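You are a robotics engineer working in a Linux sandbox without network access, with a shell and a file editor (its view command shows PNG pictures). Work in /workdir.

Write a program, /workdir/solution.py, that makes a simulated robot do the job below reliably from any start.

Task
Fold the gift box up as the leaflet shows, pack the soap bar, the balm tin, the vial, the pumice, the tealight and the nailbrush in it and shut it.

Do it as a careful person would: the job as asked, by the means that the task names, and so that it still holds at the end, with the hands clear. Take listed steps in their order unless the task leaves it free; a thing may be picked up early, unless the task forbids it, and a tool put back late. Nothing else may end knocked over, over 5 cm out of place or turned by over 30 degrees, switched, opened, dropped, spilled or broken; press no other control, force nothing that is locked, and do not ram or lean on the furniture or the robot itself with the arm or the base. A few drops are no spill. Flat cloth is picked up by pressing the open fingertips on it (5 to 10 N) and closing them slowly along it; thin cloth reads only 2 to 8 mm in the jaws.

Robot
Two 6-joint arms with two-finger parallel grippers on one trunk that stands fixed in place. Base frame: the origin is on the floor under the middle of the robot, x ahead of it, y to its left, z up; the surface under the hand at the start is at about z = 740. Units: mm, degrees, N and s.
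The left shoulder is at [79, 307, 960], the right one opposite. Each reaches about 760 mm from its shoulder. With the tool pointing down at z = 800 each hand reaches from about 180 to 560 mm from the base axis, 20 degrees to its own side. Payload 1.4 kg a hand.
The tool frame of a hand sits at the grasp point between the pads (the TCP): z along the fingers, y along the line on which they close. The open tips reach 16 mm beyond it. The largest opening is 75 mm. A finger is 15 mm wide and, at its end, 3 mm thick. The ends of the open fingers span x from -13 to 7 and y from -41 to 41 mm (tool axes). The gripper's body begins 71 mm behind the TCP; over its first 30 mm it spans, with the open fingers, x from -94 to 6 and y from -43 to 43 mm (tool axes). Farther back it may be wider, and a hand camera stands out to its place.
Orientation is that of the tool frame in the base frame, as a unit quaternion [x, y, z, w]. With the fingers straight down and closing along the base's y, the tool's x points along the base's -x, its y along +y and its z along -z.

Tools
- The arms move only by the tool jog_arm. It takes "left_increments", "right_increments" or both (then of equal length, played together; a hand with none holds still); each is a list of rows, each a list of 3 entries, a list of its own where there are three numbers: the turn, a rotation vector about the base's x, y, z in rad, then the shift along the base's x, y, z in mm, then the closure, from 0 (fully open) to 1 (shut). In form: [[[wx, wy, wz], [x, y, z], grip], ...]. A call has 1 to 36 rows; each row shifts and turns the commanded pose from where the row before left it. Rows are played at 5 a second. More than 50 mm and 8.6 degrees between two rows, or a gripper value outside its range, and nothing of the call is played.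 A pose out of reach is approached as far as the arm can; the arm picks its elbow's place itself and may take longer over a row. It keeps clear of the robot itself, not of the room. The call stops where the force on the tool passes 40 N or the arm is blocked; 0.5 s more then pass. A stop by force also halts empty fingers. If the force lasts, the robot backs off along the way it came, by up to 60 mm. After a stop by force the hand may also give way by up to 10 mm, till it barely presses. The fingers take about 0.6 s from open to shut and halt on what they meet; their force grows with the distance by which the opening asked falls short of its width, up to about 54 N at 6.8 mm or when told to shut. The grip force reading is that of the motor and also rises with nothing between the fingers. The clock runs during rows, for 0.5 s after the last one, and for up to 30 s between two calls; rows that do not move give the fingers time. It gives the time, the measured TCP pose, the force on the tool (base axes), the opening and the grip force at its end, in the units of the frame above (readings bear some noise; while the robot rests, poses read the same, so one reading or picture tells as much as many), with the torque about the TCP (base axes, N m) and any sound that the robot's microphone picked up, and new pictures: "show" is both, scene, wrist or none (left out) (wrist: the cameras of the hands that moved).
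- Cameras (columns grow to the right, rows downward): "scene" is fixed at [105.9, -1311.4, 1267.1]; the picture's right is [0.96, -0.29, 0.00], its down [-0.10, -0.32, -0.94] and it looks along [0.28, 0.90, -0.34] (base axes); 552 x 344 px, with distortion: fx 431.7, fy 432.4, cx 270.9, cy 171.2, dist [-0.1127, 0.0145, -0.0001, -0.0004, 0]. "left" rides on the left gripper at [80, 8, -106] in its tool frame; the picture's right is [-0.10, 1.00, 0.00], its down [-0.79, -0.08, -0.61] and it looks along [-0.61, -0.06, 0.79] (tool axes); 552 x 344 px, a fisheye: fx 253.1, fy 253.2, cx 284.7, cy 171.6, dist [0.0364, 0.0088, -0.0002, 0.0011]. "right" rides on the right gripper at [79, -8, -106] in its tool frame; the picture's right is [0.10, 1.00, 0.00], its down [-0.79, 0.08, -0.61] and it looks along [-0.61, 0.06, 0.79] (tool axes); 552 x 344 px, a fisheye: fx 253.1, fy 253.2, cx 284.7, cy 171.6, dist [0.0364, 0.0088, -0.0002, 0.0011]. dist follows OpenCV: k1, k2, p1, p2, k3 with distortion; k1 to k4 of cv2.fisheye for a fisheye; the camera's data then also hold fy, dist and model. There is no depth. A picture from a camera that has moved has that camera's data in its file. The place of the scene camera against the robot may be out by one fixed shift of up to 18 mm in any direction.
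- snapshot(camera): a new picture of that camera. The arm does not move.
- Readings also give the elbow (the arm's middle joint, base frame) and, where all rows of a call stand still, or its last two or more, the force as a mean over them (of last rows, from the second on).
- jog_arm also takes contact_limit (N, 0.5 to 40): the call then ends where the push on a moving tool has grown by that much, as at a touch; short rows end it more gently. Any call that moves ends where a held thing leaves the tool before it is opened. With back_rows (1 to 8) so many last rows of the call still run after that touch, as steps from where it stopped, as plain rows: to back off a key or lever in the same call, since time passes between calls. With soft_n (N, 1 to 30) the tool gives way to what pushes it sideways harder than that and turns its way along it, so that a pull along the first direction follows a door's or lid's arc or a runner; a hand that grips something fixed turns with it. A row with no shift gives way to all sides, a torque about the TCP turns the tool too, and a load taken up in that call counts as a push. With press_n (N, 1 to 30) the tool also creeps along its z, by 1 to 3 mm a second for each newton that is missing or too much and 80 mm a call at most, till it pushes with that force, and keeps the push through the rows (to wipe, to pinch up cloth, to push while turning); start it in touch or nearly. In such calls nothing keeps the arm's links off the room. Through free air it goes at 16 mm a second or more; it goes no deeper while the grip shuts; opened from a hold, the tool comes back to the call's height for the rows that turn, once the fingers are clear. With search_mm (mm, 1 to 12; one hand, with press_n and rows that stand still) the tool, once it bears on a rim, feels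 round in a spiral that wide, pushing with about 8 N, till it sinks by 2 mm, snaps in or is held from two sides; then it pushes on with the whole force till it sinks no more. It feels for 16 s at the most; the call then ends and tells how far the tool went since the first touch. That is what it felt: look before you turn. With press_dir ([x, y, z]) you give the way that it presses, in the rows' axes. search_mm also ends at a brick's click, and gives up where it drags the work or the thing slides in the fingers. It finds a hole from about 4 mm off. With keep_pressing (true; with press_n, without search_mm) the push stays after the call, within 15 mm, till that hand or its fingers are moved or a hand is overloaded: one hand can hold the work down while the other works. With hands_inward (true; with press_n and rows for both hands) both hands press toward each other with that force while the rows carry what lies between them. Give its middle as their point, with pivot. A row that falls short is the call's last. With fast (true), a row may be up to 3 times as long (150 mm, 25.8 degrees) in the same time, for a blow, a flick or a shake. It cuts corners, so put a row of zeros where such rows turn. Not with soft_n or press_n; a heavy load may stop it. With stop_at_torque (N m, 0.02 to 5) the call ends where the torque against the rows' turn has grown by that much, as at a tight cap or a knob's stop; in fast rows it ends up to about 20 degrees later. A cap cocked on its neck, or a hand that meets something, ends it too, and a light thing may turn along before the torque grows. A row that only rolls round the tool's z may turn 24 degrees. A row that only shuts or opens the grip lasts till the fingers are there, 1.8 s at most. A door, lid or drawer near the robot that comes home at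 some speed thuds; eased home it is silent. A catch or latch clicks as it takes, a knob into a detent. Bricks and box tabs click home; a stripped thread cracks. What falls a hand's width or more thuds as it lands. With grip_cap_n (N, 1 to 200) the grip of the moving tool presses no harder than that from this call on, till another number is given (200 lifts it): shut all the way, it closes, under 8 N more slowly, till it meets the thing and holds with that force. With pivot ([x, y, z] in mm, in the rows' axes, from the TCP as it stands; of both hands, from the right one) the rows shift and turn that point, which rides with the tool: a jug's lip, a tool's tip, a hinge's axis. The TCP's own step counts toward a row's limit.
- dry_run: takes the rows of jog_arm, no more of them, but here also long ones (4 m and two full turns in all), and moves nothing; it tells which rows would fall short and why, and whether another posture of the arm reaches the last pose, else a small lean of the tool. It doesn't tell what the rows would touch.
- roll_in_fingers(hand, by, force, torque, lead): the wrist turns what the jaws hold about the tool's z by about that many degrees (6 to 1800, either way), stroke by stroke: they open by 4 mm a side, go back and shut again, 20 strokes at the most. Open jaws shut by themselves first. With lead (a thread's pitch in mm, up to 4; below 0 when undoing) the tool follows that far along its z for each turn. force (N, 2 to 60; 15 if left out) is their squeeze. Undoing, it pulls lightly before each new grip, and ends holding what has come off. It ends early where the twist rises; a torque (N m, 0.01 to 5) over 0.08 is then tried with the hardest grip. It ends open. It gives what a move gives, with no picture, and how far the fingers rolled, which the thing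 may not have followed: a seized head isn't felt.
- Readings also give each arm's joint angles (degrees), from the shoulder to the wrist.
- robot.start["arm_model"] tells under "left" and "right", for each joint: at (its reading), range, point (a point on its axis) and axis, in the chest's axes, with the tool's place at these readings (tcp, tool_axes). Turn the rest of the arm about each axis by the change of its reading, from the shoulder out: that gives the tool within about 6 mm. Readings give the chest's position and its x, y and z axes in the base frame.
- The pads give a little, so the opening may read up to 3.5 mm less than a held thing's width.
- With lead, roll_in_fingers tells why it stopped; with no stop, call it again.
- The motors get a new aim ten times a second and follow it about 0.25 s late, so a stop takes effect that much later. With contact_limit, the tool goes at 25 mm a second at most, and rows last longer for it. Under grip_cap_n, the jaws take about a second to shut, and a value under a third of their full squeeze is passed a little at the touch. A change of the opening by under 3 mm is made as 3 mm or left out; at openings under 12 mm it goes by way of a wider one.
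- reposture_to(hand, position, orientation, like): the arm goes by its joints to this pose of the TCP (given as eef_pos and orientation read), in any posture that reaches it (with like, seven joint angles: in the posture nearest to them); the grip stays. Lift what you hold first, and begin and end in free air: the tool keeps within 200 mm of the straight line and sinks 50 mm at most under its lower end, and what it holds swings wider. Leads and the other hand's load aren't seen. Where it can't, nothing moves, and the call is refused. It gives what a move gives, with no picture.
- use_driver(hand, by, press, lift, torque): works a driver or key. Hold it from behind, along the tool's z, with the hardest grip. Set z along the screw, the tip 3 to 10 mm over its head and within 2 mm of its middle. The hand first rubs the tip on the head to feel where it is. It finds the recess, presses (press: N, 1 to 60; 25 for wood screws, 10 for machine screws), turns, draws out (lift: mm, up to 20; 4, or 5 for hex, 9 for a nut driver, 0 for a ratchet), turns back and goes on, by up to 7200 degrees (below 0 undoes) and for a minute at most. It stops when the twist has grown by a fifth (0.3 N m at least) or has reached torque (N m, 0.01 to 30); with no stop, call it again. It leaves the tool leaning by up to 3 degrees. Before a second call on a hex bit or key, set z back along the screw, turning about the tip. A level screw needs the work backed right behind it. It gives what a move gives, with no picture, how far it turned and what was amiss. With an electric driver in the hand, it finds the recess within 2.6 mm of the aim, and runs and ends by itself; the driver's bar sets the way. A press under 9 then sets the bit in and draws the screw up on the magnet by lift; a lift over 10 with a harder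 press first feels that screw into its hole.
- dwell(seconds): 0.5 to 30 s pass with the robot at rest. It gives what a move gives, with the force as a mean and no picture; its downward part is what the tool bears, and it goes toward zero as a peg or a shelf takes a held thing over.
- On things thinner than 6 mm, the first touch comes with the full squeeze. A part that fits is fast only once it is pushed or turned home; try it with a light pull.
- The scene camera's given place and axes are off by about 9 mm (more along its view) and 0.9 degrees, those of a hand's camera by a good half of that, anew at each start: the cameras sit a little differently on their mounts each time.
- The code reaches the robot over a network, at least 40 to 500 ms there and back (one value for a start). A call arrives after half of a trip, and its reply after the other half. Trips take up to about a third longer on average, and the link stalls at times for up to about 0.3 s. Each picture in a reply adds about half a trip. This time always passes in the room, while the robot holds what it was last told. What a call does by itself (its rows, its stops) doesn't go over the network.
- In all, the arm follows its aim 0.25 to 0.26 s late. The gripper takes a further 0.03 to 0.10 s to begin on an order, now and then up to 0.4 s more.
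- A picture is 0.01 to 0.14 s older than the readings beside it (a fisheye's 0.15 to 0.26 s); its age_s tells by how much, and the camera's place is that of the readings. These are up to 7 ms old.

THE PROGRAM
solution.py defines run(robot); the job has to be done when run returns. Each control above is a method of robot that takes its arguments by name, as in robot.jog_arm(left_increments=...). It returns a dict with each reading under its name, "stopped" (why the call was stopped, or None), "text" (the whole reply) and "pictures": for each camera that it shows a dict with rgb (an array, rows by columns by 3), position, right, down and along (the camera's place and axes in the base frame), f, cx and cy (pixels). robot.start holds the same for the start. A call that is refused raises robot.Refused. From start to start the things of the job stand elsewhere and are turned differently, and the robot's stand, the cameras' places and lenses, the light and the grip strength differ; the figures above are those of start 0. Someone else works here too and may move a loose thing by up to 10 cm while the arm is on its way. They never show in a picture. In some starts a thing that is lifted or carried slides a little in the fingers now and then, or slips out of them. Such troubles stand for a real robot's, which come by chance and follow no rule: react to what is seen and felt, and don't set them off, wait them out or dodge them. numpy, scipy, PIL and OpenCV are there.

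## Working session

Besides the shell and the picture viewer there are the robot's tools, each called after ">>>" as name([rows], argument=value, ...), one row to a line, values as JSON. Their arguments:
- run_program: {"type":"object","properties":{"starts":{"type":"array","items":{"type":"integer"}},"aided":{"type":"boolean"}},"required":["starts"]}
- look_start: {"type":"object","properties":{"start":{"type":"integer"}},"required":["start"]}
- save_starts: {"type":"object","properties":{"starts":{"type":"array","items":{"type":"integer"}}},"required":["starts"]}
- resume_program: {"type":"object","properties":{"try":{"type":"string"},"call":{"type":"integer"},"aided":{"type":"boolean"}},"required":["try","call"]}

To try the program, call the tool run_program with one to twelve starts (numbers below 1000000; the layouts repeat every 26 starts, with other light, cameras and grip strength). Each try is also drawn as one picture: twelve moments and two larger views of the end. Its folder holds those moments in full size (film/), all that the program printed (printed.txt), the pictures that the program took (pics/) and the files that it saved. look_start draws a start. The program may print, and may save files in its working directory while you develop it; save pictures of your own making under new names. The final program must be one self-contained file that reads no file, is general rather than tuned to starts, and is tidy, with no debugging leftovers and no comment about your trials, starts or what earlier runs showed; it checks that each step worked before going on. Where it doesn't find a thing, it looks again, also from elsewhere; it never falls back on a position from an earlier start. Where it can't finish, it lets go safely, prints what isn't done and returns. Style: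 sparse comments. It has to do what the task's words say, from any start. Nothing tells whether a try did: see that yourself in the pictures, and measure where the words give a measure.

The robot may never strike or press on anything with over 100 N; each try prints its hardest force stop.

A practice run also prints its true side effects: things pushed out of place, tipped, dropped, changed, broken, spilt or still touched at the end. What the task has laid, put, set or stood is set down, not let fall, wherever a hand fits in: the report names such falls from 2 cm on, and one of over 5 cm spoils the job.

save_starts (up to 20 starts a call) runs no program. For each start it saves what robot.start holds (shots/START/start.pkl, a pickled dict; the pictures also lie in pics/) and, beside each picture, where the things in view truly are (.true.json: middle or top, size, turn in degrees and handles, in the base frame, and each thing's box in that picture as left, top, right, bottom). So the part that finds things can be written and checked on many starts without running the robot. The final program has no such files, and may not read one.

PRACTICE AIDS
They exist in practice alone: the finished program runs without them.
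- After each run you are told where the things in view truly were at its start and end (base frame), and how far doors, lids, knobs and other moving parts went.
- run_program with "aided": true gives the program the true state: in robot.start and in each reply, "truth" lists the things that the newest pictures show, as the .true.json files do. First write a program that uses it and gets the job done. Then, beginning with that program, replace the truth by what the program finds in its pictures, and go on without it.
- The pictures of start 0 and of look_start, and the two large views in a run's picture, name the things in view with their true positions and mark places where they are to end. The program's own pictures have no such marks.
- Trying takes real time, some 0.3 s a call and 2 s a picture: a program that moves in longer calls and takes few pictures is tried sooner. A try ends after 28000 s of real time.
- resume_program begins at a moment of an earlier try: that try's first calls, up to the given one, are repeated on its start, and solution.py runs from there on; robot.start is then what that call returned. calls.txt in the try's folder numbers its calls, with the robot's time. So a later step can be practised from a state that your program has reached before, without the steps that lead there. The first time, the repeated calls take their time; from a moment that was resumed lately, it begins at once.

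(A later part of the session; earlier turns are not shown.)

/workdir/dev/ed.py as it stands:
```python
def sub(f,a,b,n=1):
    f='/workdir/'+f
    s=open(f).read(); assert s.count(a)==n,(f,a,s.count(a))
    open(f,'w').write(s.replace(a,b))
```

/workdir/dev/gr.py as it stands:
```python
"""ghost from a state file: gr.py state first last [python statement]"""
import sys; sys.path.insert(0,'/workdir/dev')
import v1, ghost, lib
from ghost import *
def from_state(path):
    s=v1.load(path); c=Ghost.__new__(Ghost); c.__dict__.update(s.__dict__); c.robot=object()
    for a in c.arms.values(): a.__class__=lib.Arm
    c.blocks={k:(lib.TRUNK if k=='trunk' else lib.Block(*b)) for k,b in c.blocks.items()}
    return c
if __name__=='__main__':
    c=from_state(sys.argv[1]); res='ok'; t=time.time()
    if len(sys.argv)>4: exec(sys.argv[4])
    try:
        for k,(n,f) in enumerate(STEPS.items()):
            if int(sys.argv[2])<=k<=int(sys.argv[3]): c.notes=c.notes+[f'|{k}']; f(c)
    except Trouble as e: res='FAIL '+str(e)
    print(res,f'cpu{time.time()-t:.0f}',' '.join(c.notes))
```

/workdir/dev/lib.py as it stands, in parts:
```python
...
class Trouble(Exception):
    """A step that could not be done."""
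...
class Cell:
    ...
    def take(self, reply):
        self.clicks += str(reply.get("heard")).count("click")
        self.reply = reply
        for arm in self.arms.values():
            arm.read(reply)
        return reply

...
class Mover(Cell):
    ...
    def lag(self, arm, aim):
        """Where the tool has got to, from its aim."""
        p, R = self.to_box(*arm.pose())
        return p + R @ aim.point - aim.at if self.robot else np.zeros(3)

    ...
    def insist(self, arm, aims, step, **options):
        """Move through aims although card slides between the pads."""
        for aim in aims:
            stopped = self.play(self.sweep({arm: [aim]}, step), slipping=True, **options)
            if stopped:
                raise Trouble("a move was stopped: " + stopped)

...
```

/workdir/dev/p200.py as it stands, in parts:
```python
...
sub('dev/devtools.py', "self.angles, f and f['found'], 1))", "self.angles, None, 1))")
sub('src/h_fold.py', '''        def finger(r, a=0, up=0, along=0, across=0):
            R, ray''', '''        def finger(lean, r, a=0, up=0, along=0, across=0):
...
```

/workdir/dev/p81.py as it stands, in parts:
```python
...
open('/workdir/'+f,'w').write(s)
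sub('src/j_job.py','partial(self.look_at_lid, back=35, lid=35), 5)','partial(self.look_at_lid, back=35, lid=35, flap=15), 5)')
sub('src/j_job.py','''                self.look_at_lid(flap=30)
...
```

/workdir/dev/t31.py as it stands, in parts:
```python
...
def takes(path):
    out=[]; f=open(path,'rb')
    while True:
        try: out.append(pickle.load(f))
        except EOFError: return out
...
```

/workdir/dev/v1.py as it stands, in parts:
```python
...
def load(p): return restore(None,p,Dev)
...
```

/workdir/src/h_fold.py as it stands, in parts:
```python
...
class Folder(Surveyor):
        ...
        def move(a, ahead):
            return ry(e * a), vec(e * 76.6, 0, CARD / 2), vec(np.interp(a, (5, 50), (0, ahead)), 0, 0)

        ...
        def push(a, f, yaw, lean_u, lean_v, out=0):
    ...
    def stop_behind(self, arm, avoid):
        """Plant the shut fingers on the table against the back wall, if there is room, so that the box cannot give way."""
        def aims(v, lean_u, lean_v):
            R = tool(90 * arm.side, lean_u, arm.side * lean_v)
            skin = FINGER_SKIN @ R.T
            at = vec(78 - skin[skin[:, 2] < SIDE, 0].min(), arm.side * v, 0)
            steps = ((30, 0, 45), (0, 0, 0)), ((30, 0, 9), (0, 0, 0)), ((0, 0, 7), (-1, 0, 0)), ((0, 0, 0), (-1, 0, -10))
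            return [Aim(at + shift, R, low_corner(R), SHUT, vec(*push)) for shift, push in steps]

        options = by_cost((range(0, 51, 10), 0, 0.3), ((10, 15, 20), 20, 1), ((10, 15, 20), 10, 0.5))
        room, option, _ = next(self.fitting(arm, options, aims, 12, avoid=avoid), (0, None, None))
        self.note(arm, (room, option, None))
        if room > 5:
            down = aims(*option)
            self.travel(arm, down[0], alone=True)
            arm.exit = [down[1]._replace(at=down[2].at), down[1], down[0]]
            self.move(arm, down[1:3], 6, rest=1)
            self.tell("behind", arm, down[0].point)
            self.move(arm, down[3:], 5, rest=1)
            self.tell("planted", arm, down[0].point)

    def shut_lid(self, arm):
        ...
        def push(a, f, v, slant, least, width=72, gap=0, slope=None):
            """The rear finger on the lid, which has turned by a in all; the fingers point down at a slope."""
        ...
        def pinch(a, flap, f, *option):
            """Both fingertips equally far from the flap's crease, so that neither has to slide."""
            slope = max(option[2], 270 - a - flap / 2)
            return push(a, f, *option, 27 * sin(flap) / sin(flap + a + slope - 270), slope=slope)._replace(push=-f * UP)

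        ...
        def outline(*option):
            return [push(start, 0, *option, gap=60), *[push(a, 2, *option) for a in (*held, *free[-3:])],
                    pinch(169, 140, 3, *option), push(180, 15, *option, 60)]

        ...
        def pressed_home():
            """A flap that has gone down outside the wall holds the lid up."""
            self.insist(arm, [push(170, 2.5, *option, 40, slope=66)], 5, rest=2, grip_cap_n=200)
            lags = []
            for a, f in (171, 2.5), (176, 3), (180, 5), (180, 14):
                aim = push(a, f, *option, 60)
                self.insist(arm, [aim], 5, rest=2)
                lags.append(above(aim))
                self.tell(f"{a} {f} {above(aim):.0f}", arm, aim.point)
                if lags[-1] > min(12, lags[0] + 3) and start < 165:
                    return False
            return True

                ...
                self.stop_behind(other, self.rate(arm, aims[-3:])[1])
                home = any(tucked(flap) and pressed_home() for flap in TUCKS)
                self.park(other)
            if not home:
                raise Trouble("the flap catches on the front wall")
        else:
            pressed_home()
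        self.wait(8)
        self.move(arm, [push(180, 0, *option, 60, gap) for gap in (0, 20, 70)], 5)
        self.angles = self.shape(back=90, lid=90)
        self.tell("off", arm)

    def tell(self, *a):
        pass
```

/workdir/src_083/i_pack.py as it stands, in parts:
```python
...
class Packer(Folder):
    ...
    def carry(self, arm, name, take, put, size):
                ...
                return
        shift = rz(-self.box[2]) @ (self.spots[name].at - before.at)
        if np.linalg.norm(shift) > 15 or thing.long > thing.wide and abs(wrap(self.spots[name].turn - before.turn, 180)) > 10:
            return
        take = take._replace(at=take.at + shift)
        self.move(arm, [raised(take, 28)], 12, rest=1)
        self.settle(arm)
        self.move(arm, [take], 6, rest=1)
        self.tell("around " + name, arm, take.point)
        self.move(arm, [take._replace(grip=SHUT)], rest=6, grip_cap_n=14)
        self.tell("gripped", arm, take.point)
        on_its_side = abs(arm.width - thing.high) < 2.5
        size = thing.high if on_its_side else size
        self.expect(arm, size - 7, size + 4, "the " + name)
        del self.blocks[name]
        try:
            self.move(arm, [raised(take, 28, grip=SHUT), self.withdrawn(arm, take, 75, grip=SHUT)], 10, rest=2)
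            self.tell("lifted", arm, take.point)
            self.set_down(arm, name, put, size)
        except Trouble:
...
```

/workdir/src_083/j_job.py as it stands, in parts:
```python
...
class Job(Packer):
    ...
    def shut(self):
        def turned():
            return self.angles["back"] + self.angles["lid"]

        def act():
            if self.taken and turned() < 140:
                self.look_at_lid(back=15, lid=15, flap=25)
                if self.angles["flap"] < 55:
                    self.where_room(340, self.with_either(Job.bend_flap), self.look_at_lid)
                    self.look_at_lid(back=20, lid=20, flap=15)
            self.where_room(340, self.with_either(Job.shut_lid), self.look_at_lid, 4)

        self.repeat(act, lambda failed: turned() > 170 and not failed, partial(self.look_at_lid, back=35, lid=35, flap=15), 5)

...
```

View /workdir/runs/084_start371/film.png

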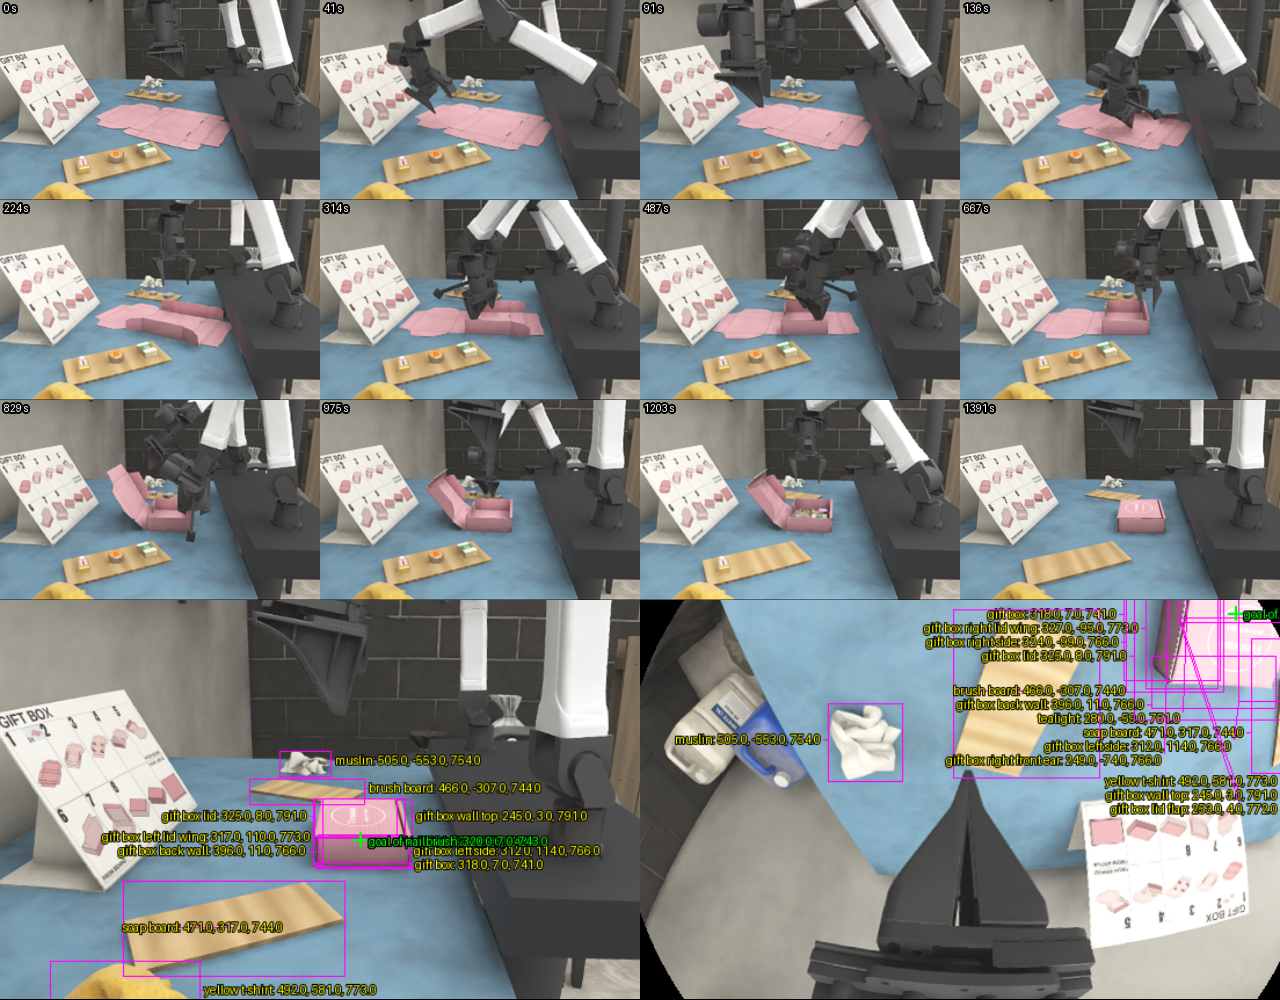

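```bash
cd /workdir && for s in 364 367 369 372 373 377 380 385 387 389; do echo "--$s"; awk '/===== 10/,0' runs/084_start$s/log.txt | grep -E "^(over|behind|planted|pinched|low|171|176|180|off)" | sed -E 's/ t[0-9]+ c[0-9]+//' | cut -c1-130; done
```

```text
--364
over r tip[-31,-30,98] lag[-1,0,-0] P[0.2,-0.4,-2.9] w71.6 box[340.0,-9.0,-3.0] lid=65
behind l tip[78,33,3] lag[-5,2,-4] P[-0.3,-0.0,0.1] w0.0 back=90 bearL=90
planted l tip[78,34,-2] lag[-5,4,-2] P[-0.4,-0.8,-9.2] w0.0 
pinched r tip[-40,-36,90] lag[-10,-6,-8] P[2.7,0.4,-1.7] w26.6 box[344.0,-12.0,0.0] flap=104 back=87 lid=75
low r tip[-44,-38,69] lag[-6,-8,-6] P[2.4,0.9,-2.0] w26.4 box[345.0,-12.0,1.0] lid=85
171 2.5 -2 r tip[-38,-31,68] lag[1,-1,-2] P[-1.0,0.2,-1.2] w59.8 box[341.0,-11.0,0.0] flap=92
176 3 -3 r tip[-39,-31,57] lag[0,-1,-3] P[-0.7,0.1,-1.3] w59.8 flap=90 lid=89
180 5 -6 r tip[-42,-31,47] lag[-2,-1,-6] P[-0.5,-0.1,-2.1] w59.8 back=90 bearL=94 lid=92
180 14 -8 r tip[-43,-32,44] lag[-3,-2,-8] P[-0.7,-0.2,-10.2] w60.0 flap=88
off r tip[-68,-29,112] lag[-1,1,-0] P[-0.4,0.5,0.2] w59.6 wingR=88
--367
over l tip[-33,31,96] lag[-3,1,-2] P[-0.7,0.1,-1.1] w71.6 box[327.0,-4.0,1.0] lid=66
behind r tip[76,-22,5] lag[-6,-2,-2] P[-0.3,-0.3,0.5] w0.0 back=90 bearR=90
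planted r tip[76,-26,-2] lag[-7,-6,-2] P[-0.4,0.9,-8.9] w0.0 box[327.0,-4.0,0.0] 
pinched l tip[-41,36,90] lag[-11,6,-8] P[3.1,-0.2,-1.9] w25.8 box[328.0,-1.0,-1.0] back=87 flap=102 lid=76
low l tip[-46,37,68] lag[-9,7,-7] P[4.3,-0.9,-2.9] w25.6 box[328.0,-1.0,-2.0] lid=86
171 2.5 -3 l tip[-41,32,67] lag[-3,2,-3] P[-0.7,-0.0,-0.7] w60.2 box[315.0,0.0,2.0] flap=92 lid=84
176 3 -3 l tip[-43,32,57] lag[-3,2,-3] P[-0.4,0.1,-1.2] w60.2 flap=90 lid=89
180 5 -6 l tip[-45,32,46] lag[-5,2,-6] P[-0.3,0.1,-1.7] w60.2 back=89 flap=87 bearR=92 lid=93
180 14 -7 l tip[-46,33,45] lag[-6,3,-7] P[-0.2,0.2,-11.1] w60.4 
off l tip[-69,30,112] lag[-2,-1,-0] P[-0.5,-0.3,0.7] w60.2 
--369
over r tip[-31,-29,97] lag[-1,1,-1] P[-0.4,-0.1,-1.4] w71.7 box[347.0,-7.0,-1.0] lid=66
behind l tip[81,21,3] lag[-7,1,-4] P[-0.2,0.5,0.9] w0.0 box[346.0,-7.0,-1.0] back=90 bearL=90
planted l tip[81,23,-2] lag[-7,3,-2] P[-0.3,-0.4,-8.8] w0.0 
pinched r tip[-38,-37,91] lag[-8,-7,-7] P[2.2,0.9,-1.0] w25.5 box[348.0,-10.0,2.0] back=87 flap=101 lid=75
low r tip[-43,-38,69] lag[-6,-8,-5] P[2.6,1.1,-2.1] w25.5 lid=85
171 2.5 -2 r tip[-38,-30,69] lag[0,-0,-2] P[-0.6,0.1,-2.0] w59.8 box[345.0,-9.0,1.0] flap=92
176 3 -3 r tip[-40,-30,58] lag[-1,0,-3] P[-0.8,-0.1,-0.8] w59.8 flap=90 lid=89
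180 5 -5 r tip[-43,-30,47] lag[-3,-0,-5] P[-0.3,-0.0,-2.1] w59.8 back=90 flap=88 bearL=93 lid=92
180 14 -8 r tip[-44,-30,44] lag[-4,-0,-8] P[-0.3,-0.3,-10.6] w59.8 
off r tip[-69,-29,111] lag[-1,1,-1] P[-0.5,0.3,0.8] w59.5 
--372
over r tip[-30,-30,96] lag[-0,0,-1] P[-0.3,-0.2,-1.9] w71.7 box[338.0,-33.0,-3.0] top=85 lid=65
behind l tip[78,32,3] lag[-5,2,-4] P[-0.0,-0.2,0.1] w0.0 back=90 bearL=90
planted l tip[78,35,-2] lag[-5,5,-2] P[-0.2,-1.1,-9.1] w0.0 
pinched r tip[-38,-36,90] lag[-8,-6,-8] P[2.2,0.6,-1.0] w26.9 box[341.0,-36.0,0.0] flap=106 back=87 lid=75
low r tip[-44,-37,69] lag[-6,-7,-6] P[3.1,1.0,-2.4] w26.7 box[342.0,-36.0,0.0] lid=85
171 2.5 -3 r tip[-38,-31,68] lag[0,-1,-3] P[-0.8,0.3,-1.2] w59.7 box[339.0,-35.0,-1.0] flap=92
176 3 -3 r tip[-40,-31,57] lag[-0,-1,-3] P[-0.6,0.1,-1.4] w59.6 flap=89 lid=90
180 5 -6 r tip[-42,-31,46] lag[-2,-1,-6] P[-0.2,-0.1,-2.4] w59.7 back=90 flap=88 bearL=93 lid=92
180 14 -7 r tip[-43,-31,45] lag[-3,-1,-7] P[-0.3,0.0,-11.1] w59.8 
off r tip[-68,-28,111] lag[-1,2,-1] P[-0.4,0.4,0.4] w59.6 
--373
over r tip[-33,-32,97] lag[-2,-2,-0] P[0.5,-0.3,-3.6] w71.6 box[332.0,-55.0,-3.0] lid=65
behind l tip[79,46,1] lag[-9,6,-6] P[-0.7,0.4,0.8] w0.0 box[330.0,-55.0,-3.0] back=90
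planted l tip[81,47,-1] lag[-7,7,-1] P[-0.5,-1.4,-10.2] w0.0 
pinched r tip[-37,-37,92] lag[-7,-7,-6] P[2.2,0.4,-1.8] w27.9 box[334.0,-59.0,-1.0] flap=98 bearL=89 back=85 lid=75
low r tip[-43,-36,68] lag[-6,-6,-6] P[2.1,0.7,-1.5] w26.8 box[337.0,-59.0,0.0] lid=85
171 2.5 -0 r tip[-38,-32,70] lag[0,-2,-0] P[-1.0,0.3,-1.7] w59.9 box[335.0,-59.0,-1.0] flap=92
176 3 -2 r tip[-40,-32,59] lag[-0,-2,-2] P[-0.5,0.1,-1.9] w59.9 flap=90 back=87 lid=89
180 5 -4 r tip[-43,-32,49] lag[-3,-2,-4] P[-0.5,-0.2,-2.8] w59.9 bearL=92 back=90 lid=91
180 14 -9 r tip[-45,-32,43] lag[-5,-2,-9] P[-0.9,-0.3,-9.7] w59.9 flap=88 lid=92
off r tip[-68,-31,112] lag[-1,-1,-0] P[-0.8,0.6,0.7] w59.8 
--377
over l tip[-29,32,95] lag[1,2,-3] P[-1.0,0.1,-0.3] w71.7 box[367.0,5.0,2.0] lid=67
behind r tip[79,-42,7] lag[-4,-2,-0] P[-0.5,0.2,-0.3] w0.0 box[366.0,5.0,1.0] bearR=90 back=90
planted r tip[78,-45,-2] lag[-5,-5,-2] P[-0.5,1.0,-9.1] w0.0 box[365.0,5.0,1.0] 
pinched l tip[-38,38,87] lag[-8,8,-11] P[0.0,-0.3,1.0] w25.1 box[368.0,8.0,-2.0] flap=94 back=86 lid=78
low l tip[-41,37,70] lag[-4,7,-4] P[1.2,-0.7,-1.9] w28.2 box[368.0,9.0,-2.0] flap=98 lid=85
171 2.5 -5 l tip[-37,31,65] lag[1,1,-5] P[-1.9,0.0,1.5] w60.3 box[364.0,7.0,0.0] flap=92
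176 3 -4 l tip[-38,30,56] lag[2,0,-4] P[-1.4,0.3,0.3] w60.3 flap=89 lid=90
180 5 -8 l tip[-41,30,44] lag[-1,0,-8] P[-1.1,0.2,-0.3] w60.3 bearR=93 back=90 flap=88 lid=92
180 14 -10 l tip[-42,30,43] lag[-2,-0,-10] P[-1.2,0.4,-8.6] w60.3 
off l tip[-69,30,108] lag[-1,0,-4] P[-1.0,-0.4,3.0] w60.3 wingL=88
--380
over l tip[-30,31,96] lag[0,1,-1] P[-0.8,0.1,-0.7] w71.8 box[336.0,1.0,0.0] lid=66
behind r tip[82,-21,6] lag[-6,-1,-1] P[-0.2,-0.2,0.3] w0.0 box[335.0,1.0,0.0] back=90 bearR=90
planted r tip[81,-24,-2] lag[-7,-4,-2] P[-0.5,0.8,-9.3] w0.0 
pinched l tip[-37,37,91] lag[-7,7,-7] P[1.1,-0.6,-0.2] w25.5 box[338.0,3.0,-3.0] back=88 flap=101 lid=74
low l tip[-42,38,68] lag[-5,7,-7] P[-0.1,-0.6,-0.1] w25.5 box[339.0,4.0,-4.0] flap=97 lid=84
171 2.5 -1 l tip[-37,31,69] lag[1,1,-1] P[-1.3,-0.1,-1.0] w60.3 box[331.0,3.0,-1.0] flap=92
176 3 -4 l tip[-39,31,57] lag[0,1,-4] P[-1.2,-0.0,-0.1] w60.3 flap=90 lid=89
180 5 -6 l tip[-42,32,46] lag[-2,2,-6] P[-0.8,0.1,-1.4] w60.3 back=90 flap=88 bearR=93 lid=92
180 14 -9 l tip[-43,31,44] lag[-3,1,-9] P[-1.0,0.3,-9.4] w60.6 
off l tip[-68,31,111] lag[-1,1,-1] P[-0.9,-0.5,1.5] w60.3 
--385
over r tip[-31,-29,96] lag[-1,1,-2] P[-0.5,-0.0,-1.2] w71.6 box[332.0,-4.0,-2.0] lid=66
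behind l tip[84,20,5] lag[-4,0,-2] P[0.1,-0.1,-0.0] w0.0 back=90 bearL=90
planted l tip[82,24,-2] lag[-6,4,-2] P[0.0,-1.0,-8.9] w0.0 box[331.0,-4.0,-1.0] 
pinched r tip[-39,-35,92] lag[-9,-5,-6] P[2.6,0.5,-1.5] w27.6 box[333.0,-7.0,1.0] back=88 flap=101 lid=73
low r tip[-44,-36,68] lag[-6,-6,-6] P[2.5,0.8,-1.9] w25.8 box[334.0,-7.0,1.0] lid=84
171 2.5 -2 r tip[-38,-32,69] lag[0,-2,-2] P[-0.9,0.2,-1.1] w60.0 box[331.0,-7.0,1.0] flap=93
176 3 -2 r tip[-39,-32,58] lag[0,-2,-2] P[-0.4,0.1,-1.9] w60.0 flap=91 lid=88
180 5 -5 r tip[-41,-32,48] lag[-1,-2,-5] P[-0.4,-0.0,-2.5] w60.0 back=90 flap=89 bearL=92 lid=91
180 14 -8 r tip[-43,-32,44] lag[-3,-2,-8] P[-0.8,-0.1,-9.9] w60.2 
off r tip[-67,-29,112] lag[0,1,-0] P[-0.8,0.4,0.8] w60.0 flap=87 wingR=88
--387
over r tip[-33,-31,97] lag[-3,-1,-1] P[-0.3,-0.1,-1.8] w71.6 box[348.0,-4.0,-2.0] lid=66
behind l tip[84,22,3] lag[-4,2,-4] P[-0.4,-0.1,-0.2] w0.0 box[348.0,-4.0,-1.0] back=90
planted l tip[84,25,-2] lag[-4,5,-2] P[-0.5,-1.2,-9.7] w0.0 box[347.0,-4.0,-1.0] 
pinched r tip[-40,-35,92] lag[-10,-5,-6] P[3.0,0.4,-1.6] w25.6 box[351.0,-7.0,1.0] flap=90 lid=73
low r tip[-42,-35,72] lag[-4,-5,-3] P[2.8,0.7,-3.3] w25.6 box[353.0,-7.0,2.0] back=89 flap=94 lid=82
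171 2.5 -1 r tip[-39,-30,70] lag[-1,0,-1] P[-0.4,-0.1,-2.3] w60.4 box[351.0,-7.0,2.0] back=87 flap=92 lid=84
176 3 -2 r tip[-40,-30,58] lag[-1,-0,-2] P[-0.7,-0.1,-1.4] w60.4 flap=90 lid=89
180 5 -4 r tip[-43,-31,48] lag[-3,-1,-4] P[-0.4,-0.3,-2.4] w60.4 back=90 bearL=92 lid=91
180 14 -9 r tip[-45,-31,43] lag[-5,-1,-9] P[-0.6,-0.4,-9.6] w60.4 box[350.0,-7.0,2.0] 
off r tip[-70,-30,113] lag[-3,1,0] P[-0.3,0.3,0.1] w60.2 flap=88
--389
over l tip[-32,33,96] lag[-2,3,-2] P[-0.4,0.3,-1.8] w71.8 box[332.0,-3.0,1.0] lid=65
behind r tip[72,-20,2] lag[-9,0,-5] P[0.3,-1.2,2.0] w0.0 back=90 bearR=90
planted r tip[73,-21,-2] lag[-9,-1,-2] P[0.1,0.1,-8.6] w0.0 
pinched l tip[-41,37,89] lag[-10,7,-9] P[2.0,-0.4,-0.4] w26.5 box[336.0,-1.0,-3.0] back=88 flap=106 lid=75
low l tip[-46,38,67] lag[-8,8,-7] P[3.3,-0.6,-2.4] w26.5 lid=86
171 2.5 -3 l tip[-39,33,68] lag[-1,3,-3] P[-1.4,-0.2,-0.3] w60.2 box[334.0,-1.0,-3.0] flap=92
176 3 -3 l tip[-40,33,57] lag[-1,3,-3] P[-0.9,-0.1,-0.9] w60.2 flap=90 lid=89
180 5 -6 l tip[-43,33,46] lag[-3,3,-6] P[-0.4,0.0,-2.5] w60.2 back=90 bearR=93 lid=92
180 14 -8 l tip[-44,33,44] lag[-4,3,-8] P[-0.9,0.1,-10.1] w60.5 
off l tip[-69,31,110] lag[-1,1,-2] P[-0.9,-0.5,1.8] w60.2 flap=87 wingL=88
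```

```bash
cd /workdir && cat dev/t60.py; python - <<'EOF'
import pickle,numpy as np
np.set_printoptions(precision=1,suppress=True,linewidth=200)
f=open('runs/084_start376/takes.pkl','rb')
while True:
    try: n,rec,r=pickle.load(f)
    except EOFError: break
    if n in (528,529,530,531,532,533,574,575,576):
        print(n,r['time'],'L',r['left_eef_pos'],r['left_contact_force'],r['left_wrist_torque'],r['left_joint angles'],'sent',rec['left'][0][0], 'q',rec['left'][1])
        print('      R',r['right_eef_pos'],r['right_contact_force'],r['right_joint angles'], r.get('stopped'))
EOF
sed -n 528,534p runs/084_start376/calls.txt | cut -c1-300; grep -n "c533" -A1 runs/084_start376/log.txt | cut -c150-400
```

```text
import sys,glob,re; sys.path.insert(0,'/workdir/dev')
from gr import *
np.set_printoptions(precision=1,suppress=True,linewidth=200)
def load_takes(p):
    out=[]
    with open(p,'rb') as f:
        while True:
            try: out.append(pickle.load(f))
            except EOFError: return out
run,side,a,b=sys.argv[1],sys.argv[2],int(sys.argv[3]),int(sys.argv[4])
c=from_state(sorted(glob.glob(run+'/0*.state'))[-1]); arm=c.arms[side]
print('errors',arm.errors,'box',c.box)
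for n,rec,r in load_takes(run+'/takes.pkl'):
    if a<=n<=b:
        q=np.array(r[side+'_joint angles'])[arm.used]
        print(n,r['time'],'q',q,'cmd-q',rec[side][1]-q,'p',r[side+'_eef_pos'],'true',arm.pose(q=q)[0],'F',r[side+'_contact_force'],r[side+'_grip_width'],r['stopped'])
528 1228.1 L [338.3, 358.8, 1040.4] [0.0, -0.1, -0.4] [0.01, -0.04, 0.0] [-11.9, 0.0, 0.0, 90.1, 75.0, 90.3, 0.3] sent [ 337.6  360.1 1042.9] q [-12.2  -0.3  89.8  75.2  90.3   0.2]
      R [269.9, -57.7, 852.7] [-0.7, -1.3, 0.9] [55.6, 28.2, 0.0, 100.3, 55.8, 94.6, -31.8] None
529 1231.7 L [440.4, -4.3, 805.7] [-3.2, 3.0, 0.9] [0.02, -0.01, -0.06] [27.8, 58.6, 0.0, 61.9, 65.7, 71.6, 110.3] sent [441.3  -2.5 800. ] q [ 27.5  59.4  61.7  65.6  71.5 110.3]
      R [269.9, -57.5, 852.7] [0.4, -1.2, 1.3] [55.6, 28.2, 0.0, 100.3, 55.8, 94.5, -31.8] None
530 1235.0 L [405.4, -1.1, 762.8] [2.4, -0.9, -0.7] [0.04, 0.05, -0.03] [29.4, 56.4, 0.0, 76.9, 53.7, 71.1, 112.1] sent [403.1  -1.2 763.9] q [ 29.5  56.2  77.2  54.1  70.9 112. ]
      R [269.9, -57.4, 852.6] [-1.1, -1.1, 1.6] [55.6, 28.2, 0.0, 100.3, 55.8, 94.5, -31.8] None
531 1236.4 L [404.5, 4.5, 756.7] [-0.1, -0.2, -0.1] [-0.01, 0.0, -0.01] [29.4, 56.8, 0.0, 77.2, 53.9, 72.6, 112.1] sent [389.5  22.1 716.8] q [ 29.6  60.8  78.8  52.7  76.2 112.5]
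      R [271.0, -57.8, 853.0] [-0.1, -0.3, 1.0] [55.6, 28.1, 0.0, 100.3, 55.7, 94.9, -31.8] stopped in row 5 (left hand): the force on the tool passed its limit at 40 N (the readings are from after the stop); the commanded pose is now the measured one
532 1237.2 L [404.2, 4.6, 757.0] [1.0, 0.2, 0.6] [-0.01, 0.01, 0.0] [29.4, 56.8, 0.0, 77.2, 54.0, 72.6, 112.1] sent [404.5   4.4 756.7] q [ 29.4  56.8  77.2  53.9  72.6 112.1]
      R [270.9, -57.8, 852.9] [0.1, -0.1, 0.1] [55.6, 28.2, 0.0, 100.3, 55.7, 94.9, -31.8] None
533 1238.0 L [404.2, 4.7, 756.9] [0.7, -0.1, 0.9] [0.02, -0.02, 0.0] [29.4, 56.8, 0.0, 77.2, 54.0, 72.6, 112.1] sent [404.5   4.4 756.7] q [ 29.4  56.8  77.2  53.9  72.6 112.1]
      R [271.4, -57.9, 852.9] [0.2, -0.3, -0.5] [55.6, 28.1, 0.0, 100.3, 55.6, 95.0, -31.8] None
574 1332.0 L [444.0, -2.5, 802.9] [4.8, -2.1, -0.8] [-0.07, -0.01, -0.06] [27.4, 60.3, 0.0, 59.2, 67.5, 71.7, 109.8] sent [444.1  -7.4 800. ] q [ 27.9  61.1  58.5  67.1  71.5 110.1]
      R [271.2, -62.0, 851.7] [-0.2, -1.5, 0.3] [54.9, 27.8, 0.0, 101.1, 55.4, 94.4, -31.8] None
575 1335.2 L [409.1, -3.4, 762.6] [3.2, -0.4, -0.7] [0.0, 0.07, -0.08] [29.5, 57.5, 0.0, 74.8, 54.8, 71.3, 111.8] sent [406.   -5.9 763.9] q [ 29.9  57.5  74.7  55.4  70.9 111.8]
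      R [270.4, -61.6, 852.1] [-0.7, -1.1, 0.1] [54.8, 27.8, 0.0, 101.0, 55.6, 94.0, -31.8] None
576 1336.8 L [408.9, -0.3, 754.6] [3.0, -0.8, 11.4] [0.1, 0.02, -0.08] [29.6, 58.4, 0.0, 74.6, 54.6, 72.4, 111.8] sent [392.5  17.6 716.1] q [ 29.9  62.   76.4  54.   76.2 112.3]
      R [270.4, -61.6, 852.2] [-1.7, -1.2, 0.3] [54.8, 27.8, 0.0, 101.0, 55.6, 94.0, -31.8] None
528 1228.1 s jog_arm
529 1231.7 s jog_arm
530 1235.0 s jog_arm
531 1236.4 s jog_arm
532 1237.2 s reposture_to
533 1238.0 s reposture_to
534 1239.3 s jog_arm
the commanded pose is now the measured one t1238 c533 box[319.0,-7.0,1.0] 
```

```bash
cd /workdir && for s in 364 367 369 385 380; do echo "--$s"; awk '/===== 9/,/===== 10/' runs/084_start$s/log.txt | grep -B4 -A6 TROUBLE | sed -E 's/ t[0-9]+ c/ c/' | cut -c1-190; done
```

```text
--364
 spotted 446 left vial[471,169,748 260 0.62]d2,-1 | not soap0.05 balm0.26 pumi0.26 teal0.11 nail0.16
around vial c451 l tip[130,171,8] lag[0,1,0] P[0.1,-0.2,-0.4] w53.6 
gripped c452 l tip[130,170,6] lag[0,-0,-2] P[0.0,0.0,0.2] w29.8 
   >> 453 stopped in row 10 (left hand): the held thing left the tool; the commanded pose is now the measured one
TROUBLE a move was stopped: stopped in row 10 (left hand): the held thing left the tool; the commanded pose is now the measured one c455 
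 saw 461 left 345,-2,0 d-0.5,0.4,0.3 n150 0.74 back=36±1.4(35) lid=8±1.8(12)
 spotted 461 left pumi[375,-3,743 0 0.79]d1,3 teal[379,-62,743 0 0.85]d2,1 nail[317,-60,743 0 0.51]d2,2 | not soap0.03 balm0.10 vial0.12
 spotted 464 left vial[464,176,748 262 0.63]d1,1 | not soap0.04 balm0.24 pumi0.18 teal0.14 nail0.31
 plan left [-23, 56, 3] None 12
 spotted 467 left vial[465,174,748 262 0.62]d2,-1 | not soap0.05 balm0.24 pumi0.24 teal0.10 nail0.20
around vial c472 l tip[123,175,8] lag[2,0,0] P[-0.1,0.2,0.3] w54.0 
--367
 plan right [-22, -56, 3] None 12
 spotted 392 right nail[412,-239,748 88 0.72]d10,4 | not soap0.06 balm0.21 vial0.16 pumi0.19 teal0.04
around nailbrush c395 r tip[72,-239,23] lag[-0,-1,15] P[1.9,-0.2,-9.6] w51.9 bearR=87 back=32
gripped c396 r tip[88,-239,23] lag[16,-0,15] P[0.1,0.6,-8.1] w0.8 
TROUBLE the right hand does not feel the nailbrush between its fingers c396 
 saw 402 right 336,-3,1 d4.1,1.3,0.6 n132 0.75 back=32±1.2(32) lid=12±1.6
 spotted 402 right  | not soap0.03 balm0.01 vial0.09 pumi0.15 teal0.12 nail0.20
 spotted 405 right teal[496,-251,748 0 0.88]d10,4 nail[437,-258,748 88 0.55]d10,3 | not soap0.06 balm0.22 vial0.15 pumi0.21
 plan right [-22, -56, 3] None 12
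 spotted 408 right nail[437,-257,748 88 0.73]d10,4 teal[497,-251,748 0 0.86]d11,4 | not soap0.04 balm0.18 vial0.15 pumi0.17
around nailbrush c412 r tip[96,-257,7] lag[-2,-1,-1] P[0.0,0.3,0.9] w52.1 
--
 spotted 456 right pumi[580,-262,748 74 0.76]d10,4 | not soap0.07 balm0.26 vial0.15 teal0.14 nail0.31
around pumice c458 r tip[240,-263,9] lag[-1,-0,1] P[-0.0,0.1,-0.1] w60.0 
gripped c459 r tip[240,-263,7] lag[-1,-0,-1] P[0.3,0.2,-0.9] w35.5 
   >> 460 stopped in row 9 (right hand): the held thing left the tool; the commanded pose is now the measured one
TROUBLE a move was stopped: stopped in row 9 (right hand): the held thing left the tool; the commanded pose is now the measured one c462 
 saw 468 right 337,-2,0 d5.5,1.8,0.2 n136 0.71 back=35±1.3(32) lid=7±1.8
 spotted 468 right nail[310,-65,743 0 0.69]d6,2 teal[370,-64,743 0 0.85]d6,3 | not soap0.04 balm0.03 vial0.12 pumi0.17
 spotted 471 right pumi[568,-263,748 82 0.79]d9,4 | not soap0.07 balm0.24 vial0.17 teal0.07 nail0.25
 plan right [34, 0, 3] None 12
 spotted 474 right pumi[569,-263,748 82 0.78]d10,4 | not soap0.07 balm0.27 vial0.16 teal0.13 nail0.21
around pumice c476 r tip[230,-261,9] lag[-0,0,1] P[0.0,-0.2,-0.1] w60.0 
--369
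around pumice c432 r tip[179,-403,5] lag[-1,1,-3] P[0.1,0.1,-0.3] w59.8 
gripped c433 r tip[180,-404,6] lag[1,0,-2] P[-0.1,0.2,-0.4] w35.7 
lifted c434 r tip[159,-400,78] lag[-1,0,-5] P[-0.0,0.2,1.3] w35.4 
   >> 435 stopped in row 13 (right hand): the held thing left the tool; the commanded pose is now the measured one
TROUBLE a move was stopped: stopped in row 13 (right hand): the held thing left the tool; the commanded pose is now the measured one c437 
 saw 440 right 343,-4,-1 d-5.7,-0.2,-0.5 n126 0.77 back=39±1.6(33) lid=5±2.0(13)
 spotted 440 right nail[318,-64,743 -2 0.71]d-5,-0 teal[377,-65,743 0 0.86]d-5,-0 | not soap0.03 balm0.05 vial0.13 pumi0.17
 spotted 443 right pumi[476,-250,740 2 0.83]d-6,1 | not soap0.06 balm0.14 vial0.11 teal0.10 nail0.24
 plan right [34, 0, 3] None 12
 spotted 446 right pumi[478,-250,740 2 0.84]d-4,1 | not soap0.07 balm0.02 vial0.09 teal0.11 nail0.18
around pumice c448 r tip[137,-245,0] lag[-0,-1,0] P[-0.1,-0.0,0.2] w59.5 
--385
 spotted 507 left soap[638,344,748 116 0.67]d4,1 | not balm0.24 vial0.16 pumi0.27 teal0.07 nail0.32
around soap bar c510 l tip[295,351,7] lag[-0,1,-1] P[0.6,0.2,-0.9] w75.0 box[336.0,-2.0,-1.0] 
gripped c511 l tip[297,351,7] lag[2,1,-1] P[0.7,0.1,-1.7] w54.6 
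   >> 512 stopped in row 8 (left hand): the held thing left the tool; the commanded pose is now the measured one
TROUBLE a move was stopped: stopped in row 8 (left hand): the held thing left the tool; the commanded pose is now the measured one c514 
 saw 520 left 337,-0,-1 d0.7,1.8,0.3 n155 0.70 back=36±1.3(34) lid=7±1.6
 spotted 520 left vial[310,59,743 -2 0.63]d3,2 balm[369,62,743 0 0.65]d2,3 pumi[368,-5,743 -2 0.79]d2,2 teal[367,-64,743 0 0.86]d3,2 nail[309,-61,743 -2 0.59]d3,1 | not soap0.05
 spotted 523 left soap[620,343,748 116 0.68]d4,1 | not balm0.20 vial0.16 pumi0.25 teal0.04 nail0.25
 plan left [142, 280, 8] None 12
 spotted 526 left soap[620,343,748 116 0.67]d4,1 | not balm0.21 vial0.16 pumi0.31 teal0.06 nail0.35
around soap bar c528 l tip[279,346,8] lag[-0,-1,0] P[-0.2,-0.0,0.2] w75.0 
--380
 plan right [28, -56, 3] None 10
 spotted 426 right nail[560,-305,748 108 0.68]d-2,-4 | not soap0.05 balm0.19 vial0.15 pumi0.18 teal0.03
around nailbrush c428 r tip[230,-300,15] lag[1,1,7] P[0.6,0.1,-2.3] w51.7 
gripped c429 r tip[229,-301,6] lag[1,-0,-2] P[-0.1,0.1,0.3] w0.0 
TROUBLE the right hand does not feel the nailbrush between its fingers c429 
 saw 435 right 336,-3,-1 d-2.5,-3.0,0.4 n123 0.83 back=38±1.6(31) lid=4±2.1
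 spotted 435 right teal[297,-63,743 0 0.89]d-2,-2 pumi[366,-4,743 -2 0.77]d-2,-2 | not soap0.04 balm0.01 vial0.09 nail0.24
 spotted 438 right nail[519,-301,748 94 0.61]d-2,-2 | not soap0.05 balm0.22 vial0.12 pumi0.19 teal0.04
 plan right [28, -56, 3] None 10
 spotted 441 right nail[519,-300,748 96 0.75]d-2,-1 | not soap0.04 balm0.21 vial0.12 pumi0.18 teal0.05
around nailbrush c443 r tip[186,-296,9] lag[-0,-1,1] P[0.2,-0.1,-0.7] w52.0 
```

```bash
cd /workdir && for d in runs/0[4-8]*; do [ -f $d/log.txt ] && awk -v d=$d '/===== 9/{p=1} /===== 10/{p=0} p&&/^(around|gripped|lifted|down)/{last=$1; if($1=="around")nm=$2} p&&/>>.*held thing left/{print d, nm, last, $0}' $d/log.txt | cut -c1-120; done; echo; cat runs/07[189]*/log.txt runs/084*/log.txt | grep "^around" | sed -E 's/.*lag\[[^,]*,[^,]*,([^]]*)\].*/\1/' | sort -n | uniq -c | tr '\n' ';'; echo; grep -l "===== 10" runs/0[4-8]*/log.txt | wc -l; diff <(sed -n '/def carry/,/def lies_well/p' src_079/i_pack.py) <(sed -n '/def carry/,/def lies_well/p' src/i_pack.py) | head -60
```

```text
runs/062_start24 nailbrush gripped    >> 360 stopped in row 7 (right hand): the held thing left the tool; the commanded 
runs/084_start364 vial gripped    >> 453 stopped in row 10 (left hand): the held thing left the tool; the commanded pose
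runs/084_start367 pumice gripped    >> 460 stopped in row 9 (right hand): the held thing left the tool; the commanded po
runs/084_start369 pumice lifted    >> 435 stopped in row 13 (right hand): the held thing left the tool; the commanded po
runs/084_start385 soap gripped    >> 512 stopped in row 8 (left hand): the held thing left the tool; the commanded pose 

      1 -4;      8 -3;     45 -2;     90 -1;     48 -0;     43 0;     40 1;      8 2;      3 3;      1 5;      1 7;      1 15;      1 16;      1 17;
52
1,4c1,4
<     def carry(self, arm, name, take, put):
<         thing, width = THINGS[name], 75 * (1 - put.grip) - 8
<         self.travel(arm, raised(take, 70))
<         before = self.spots[name]
---
>     def carry(self, arm, name, take, put, size):
>         """Take a thing if it still lies where it was seen, and set it down; after trouble on the way it is put back."""
>         thing, before = THINGS[name], self.spots[name]
>         self.travel(arm, self.withdrawn(arm, take, 70))
13c13
<         self.move(arm, [raised(take, 28)], 14, rest=1)
---
>         self.move(arm, [raised(take, 28)], 12, rest=1)
19c19,21
<         self.expect(arm, width - 7, width + 4, "the " + name)
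---
>         on_its_side = abs(arm.width - thing.high) < 2.5
>         size = thing.high if on_its_side else size
>         self.expect(arm, size - 7, size + 4, "the " + name)
22,34c24,33
<             self.move(arm, [raised(take, 60, grip=SHUT)], 12)
<             arm.load = LOAD
<             self.travel(arm, raised(put, 85, grip=SHUT))
<             arm.load = LOAD[:0]
<             self.expect(arm, width - 7, width + 4, "the " + name)
<             self.move(arm, [raised(put, 30, grip=SHUT)], 10, rest=1)
<             self.settle(arm)
<             self.insist(arm, [put._replace(grip=SHUT, push=-1.5 * UP)], 5, rest=2)
<             self.tell("down", arm, take.point)
<         finally:
<             p, R = arm.pose()
<             self.spots[name] = before._replace(at=vec(*(p + R @ take.point)[:2], TABLE))
<         self.move(arm, [put], rest=3, grip_cap_n=200)
---
>             self.move(arm, [raised(take, 28, grip=SHUT), self.withdrawn(arm, take, 75, grip=SHUT)], 10, rest=2)
>             self.tell("lifted", arm, take.point)
>             self.set_down(arm, name, put, size)
>         except Trouble:
>             if size - 7 < arm.width < size + 4:
>                 p, R = self.to_box(*arm.true_chain(arm.goal)[:2])
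>                 with suppress(Trouble):
>                     self.move(arm, [self.withdrawn(arm, Aim(p * (1, 1, 0), R, np.zeros(3), SHUT), max(120, p[2] + 20))], 8, rest=2)
>                 self.set_down(arm, name, take, size)
>             raise
36c35
<         self.move(arm, [raised(put, 85)], 16)
---
>         self.move(arm, [self.withdrawn(arm, put, 85)], 16)
```

```bash
cd /workdir && python - <<'EOF'
import pickle,numpy as np
np.set_printoptions(precision=1,suppress=True,linewidth=200)
for run,side,ns in (('084_start364','left',range(451,456)),('084_start367','right',range(458,463)),('084_start369','right',range(432,438)),('084_start385','left',range(510,515))):
    f=open(f'runs/{run}/takes.pkl','rb'); print(run)
    while True:
        try: n,rec,r=pickle.load(f)
        except EOFError: break
        if n in ns: print(' ',n,r['time'],r[side+'_eef_pos'],r[side+'_grip_width'],r[side+'_finger_force'],r.get('heard'),[k for k in r if not k.startswith(('left','right','chest','time'))])
EOF
cat runs/084_start369/printed.txt | head -20; ls runs/084_start369 | grep -v saw | head -30; cat dev/e80.py 2>/dev/null | head -40
```

```text
084_start364
  451 1045.2 [469.4, 163.8, 767.3] 53.6 0.1 None ['stopped']
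  452 1048.8 [469.5, 163.4, 765.6] 29.8 13.2 None ['stopped']
  453 1052.7 [464.6, 164.3, 843.0] 0.0 18.1 None ['stopped', 'stopped in row 10 (left hand)']
  454 1053.6 [464.8, 164.4, 843.1] 0.0 17.8 None ['stopped']
  455 1054.4 [464.8, 164.4, 843.1] 0.0 18.0 None ['stopped']
084_start367
  458 1217.9 [570.6, -270.1, 767.4] 60.0 0.0 None ['stopped']
  459 1221.8 [570.5, -270.4, 765.4] 35.5 13.5 None ['stopped']
  460 1224.9 [541.2, -269.9, 827.5] 15.4 0.1 None ['stopped', 'stopped in row 9 (right hand)']
  461 1226.1 [541.6, -270.3, 827.6] 0.0 40.8 None ['stopped']
  462 1227.3 [541.3, -270.5, 827.2] 0.0 40.5 None ['stopped']
084_start369
  432 1149.3 [519.7, -413.5, 766.3] 59.8 0.0 None ['stopped']
  433 1153.2 [521.1, -414.6, 766.4] 35.7 13.8 None ['stopped']
  434 1156.4 [500.5, -408.8, 838.5] 35.4 11.1 None ['stopped']
  435 1161.1 [492.2, -236.5, 924.2] 0.0 0.0 None ['stopped', 'stopped in row 13 (right hand)']
  436 1162.2 [492.4, -237.3, 924.6] 0.0 0.0 None ['stopped']
  437 1163.3 [492.4, -237.3, 924.6] 0.0 0.0 None ['stopped']
084_start385
  510 1184.7 [630.3, 340.4, 761.6] 75.0 0.1 None ['stopped']
  511 1188.2 [632.5, 340.5, 761.6] 54.6 14.6 None ['stopped']
  512 1191.0 [606.3, 338.2, 817.8] 34.2 0.0 None ['stopped', 'stopped in row 8 (left hand)']
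  513 1191.9 [606.5, 338.3, 819.2] 21.8 0.2 None ['stopped']
  514 1192.8 [605.9, 339.4, 817.5] 9.6 0.1 None ['stopped']
  c437 TROUBLE a move was stopped: stopped in row 13 (right hand): the held thing left the tool; the commanded pose is now the measured one
0:c55t116 1:c106t262 2:c219t570 3:c234t612 4:c267t687 5:c281t728 6:c311t816 7:c351t939 8:c373t1010 9:c527t1378 10:c563t1486
00.state
01.state
02.state
03.state
04.state
05.state
06.state
07.state
08.state
09.state
10.state
calls.txt
film
film.png
log.txt
pics
printed.txt
solution.py
takes.pkl
FROM='/workdir/runs/079_start350/08.state'
TUCKS=(70,125)
def before(c):
    n=[0]; orig=Dev.carry
    def carry(self,arm,name,take,put,size):
        n[0]+=1
        if n[0]==2: put=put._replace(at=vec(32,-3,3)); log('FORCED onto the pumice')
        return orig(self,arm,name,take,put,size)
    Dev.carry=carry
```

```bash
cd /workdir/dev && cat > p201.py <<'EOF'
from ed import sub
sub('src/h_fold.py', '''            steps = ((30, 0, 45), (0, 0, 0)), ((30, 0, 9), (0, 0, 0)), ((0, 0, 7), (-1, 0, 0)), ((0, 0, 0), (-1, 0, -10))
''', '''            steps = [((30, 0, 45), (0, 0, 0)), ((30, 0, 9), (0, 0, 0)), ((0, 0, 7), (-1, 0, 0))] + [((0, 0, 0), (-1, 0, -f)) for f in (2, 10)]
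''')
sub('src/h_fold.py', '''            self.move(arm, down[3:], 5, rest=1)
            self.tell("planted"''', '''            self.move(arm, down[3:4], 3, rest=1)
            self.move(arm, down[4:], 5, rest=1)
            self.tell("planted"''')
sub('src/h_fold.py', "pinch(169, 140, 3, *option), push(180, 15, *option, 60)]", "pinch(169, 140, 3, *option), push(180, 15, *option)]")
sub('src/h_fold.py', '''            self.insist(arm, [push(170, 2.5, *option, 40, slope=66)], 5, rest=2, grip_cap_n=200)
''', '''            self.insist(arm, [push(169, 2, *option, 34, slope=72)], 5, rest=2, grip_cap_n=200)
            self.tell("eased", arm, push(169, 2, *option, 34, slope=72).point)
''')
sub('src/h_fold.py', "aim = push(a, f, *option, 60)", "aim = push(a, f, *option)")
sub('src/h_fold.py', "[push(180, 0, *option, 60, gap) for gap in (0, 20, 70)]", "[push(180, 0, *option, gap=gap) for gap in (0, 20, 70)]")
sub('src/j_job.py', "lambda failed: turned() > 170 and not failed,", "lambda failed: turned() > (175 if failed else 170),")
sub('src/i_pack.py', '''        self.tell("around " + name, arm, take.point)
''', '''        self.tell("around " + name, arm, take.point)
        if self.lag(arm, take)[2] > 6:
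            raise Trouble(f"the fingers come down on top of the {name}")
''')
EOF
python p201.py; cd ..; grep -n "^ *saw" runs/08[04]*/log.txt runs/079*/log.txt | grep "lid=9\|lid=8[5-9]" | sed -E 's/.*start([0-9]+).* back/\1 back/' | cut -c1-70 | awk '{print}' | head -50; grep -h "^around" runs/07[189]*/log.txt runs/084*/log.txt | grep -E "lag\[[^,]*,[^,]*,(5|3|1[5-7])\]"
```

```text
350 back=34±1.4(32) lid=9±3.4
350 back=34±1.3(32) lid=9±1.8
350 back=34±1.7 lid=9±2.1(49)
350 back=34±2.3(50) lid=9±3.1(49)
350 back=34±2.6 lid=9±2.1(49)
364 back=88±0.5(90) lid=89±0.6(92) flap=80±4.0
367 back=87±0.4(87) lid=94±0.4(93) flap=82±4.0(86)
369 back=36±1.3(33) lid=9±1.6(13)
369 back=86±0.6(87) lid=91±0.7(92) flap=82±4.0(87)
371 back=84±0.4(87) lid=94±0.5(92) flap=81±4.0(88)
371 back=85±0.5(87) lid=92±0.5(92) flap=81±4.0(88)
371 back=85±0.5(87) lid=93±0.5(92) flap=81±4.0(88)
371 back=85±0.4(87) lid=92±0.5(92) flap=81±4.0(88)
371 back=85±0.4(87) lid=92±0.5(92) flap=81±4.0(88)
372 back=35±1.2(35) lid=9±3.5(10)
372 back=86±0.4(87) lid=92±0.5(92) flap=83±4.0(87)
373 back=90±0.6(91) lid=87±0.7(92) flap=83±4.0
376 back=37±1.3(35) lid=9±1.7(13)
376 back=85±0.4(90) lid=92±0.4(93) flap=66±0.7
377 back=87±0.4(90) lid=90±0.5(93) flap=77±4.0
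380 back=33±1.3(31) lid=9±3.3(13)
380 back=34±1.2(32) lid=9±1.4(13)
380 back=34±1.1(32) lid=9±1.4(13)
380 back=87±0.4(87) lid=90±0.4(92) flap=82±4.0(87)
385 back=33±1.1 lid=9±1.7(11) flap=82±1.0(77)
385 back=86±0.4(87) lid=91±0.4(92) flap=82±4.0(87)
387 back=86±0.4(87) lid=91±0.4(92) flap=80±4.0(88)
389 back=34±1.1 lid=9±1.7(11) flap=78±1.0(76)
389 back=35±1.3(34) lid=9±1.6(11)
389 back=87±0.4(88) lid=92±0.4(92) flap=78±4.0(87)
339 back=34±1.5(31) lid=9±1.8(13)
339 back=34±1.6(31) lid=9±2.0(13)
339 back=34±1.5(31) lid=9±2.3
339 back=88±0.4(90) lid=90±0.5(92)
340 back=86±0.7(87) lid=91±0.8(92)
342 back=86±0.4(87) lid=91±0.5(92)
344 back=34±1.2 lid=9±1.7(11) flap=79±1.0(77)
344 back=34±1.2(33) lid=9±1.5(11)
344 back=90±0.4(91) lid=87±0.4(92)
348 back=38±1.6(33) lid=9±3.4(12)
348 back=89±0.6(90) lid=88±0.7(92)
349 back=89±0.4(90) lid=89±0.5(92)
352 back=34±1.2(33) lid=9±3.1(12)
352 back=34±1.2(33) lid=9±1.5
352 back=35±1.2(33) lid=9±1.5(12)
352 back=86±0.5(87) lid=91±0.6(92)
353 back=86±0.7(89) lid=91±0.8(93)
357 back=39±1.2(36) lid=9±3.4(12)
357 back=39±1.2(36) lid=9±3.4(12)
357 back=38±1.4(36) lid=9±3.5(12)
around soap bar t1437 c667 l tip[135,170,24] lag[13,-4,16] P[-0.1,-0.7,-4.2] w59.6 
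around soap bar t1465 c682 l tip[143,171,25] lag[15,-3,17] P[-0.5,-0.1,-3.6] w59.6 box[349.0,-8.0,-1.0] 
around vial t1442 c555 l tip[63,350,11] lag[0,0,3] P[0.4,0.1,-2.2] w53.9 
around nailbrush t1071 c451 r tip[280,-345,11] lag[-1,0,3] P[0.2,0.3,-0.7] w52.2 
around nailbrush t1252 c546 r tip[2,-95,8] lag[-0,-4,5] P[1.1,1.2,-4.4] w51.4 
around nailbrush t1071 c395 r tip[72,-239,23] lag[-0,-1,15] P[1.9,-0.2,-9.6] w51.9 bearR=87 back=32
around nailbrush t1009 c431 r tip[265,-339,11] lag[0,0,3] P[0.1,-0.1,-0.7] w52.1 
```

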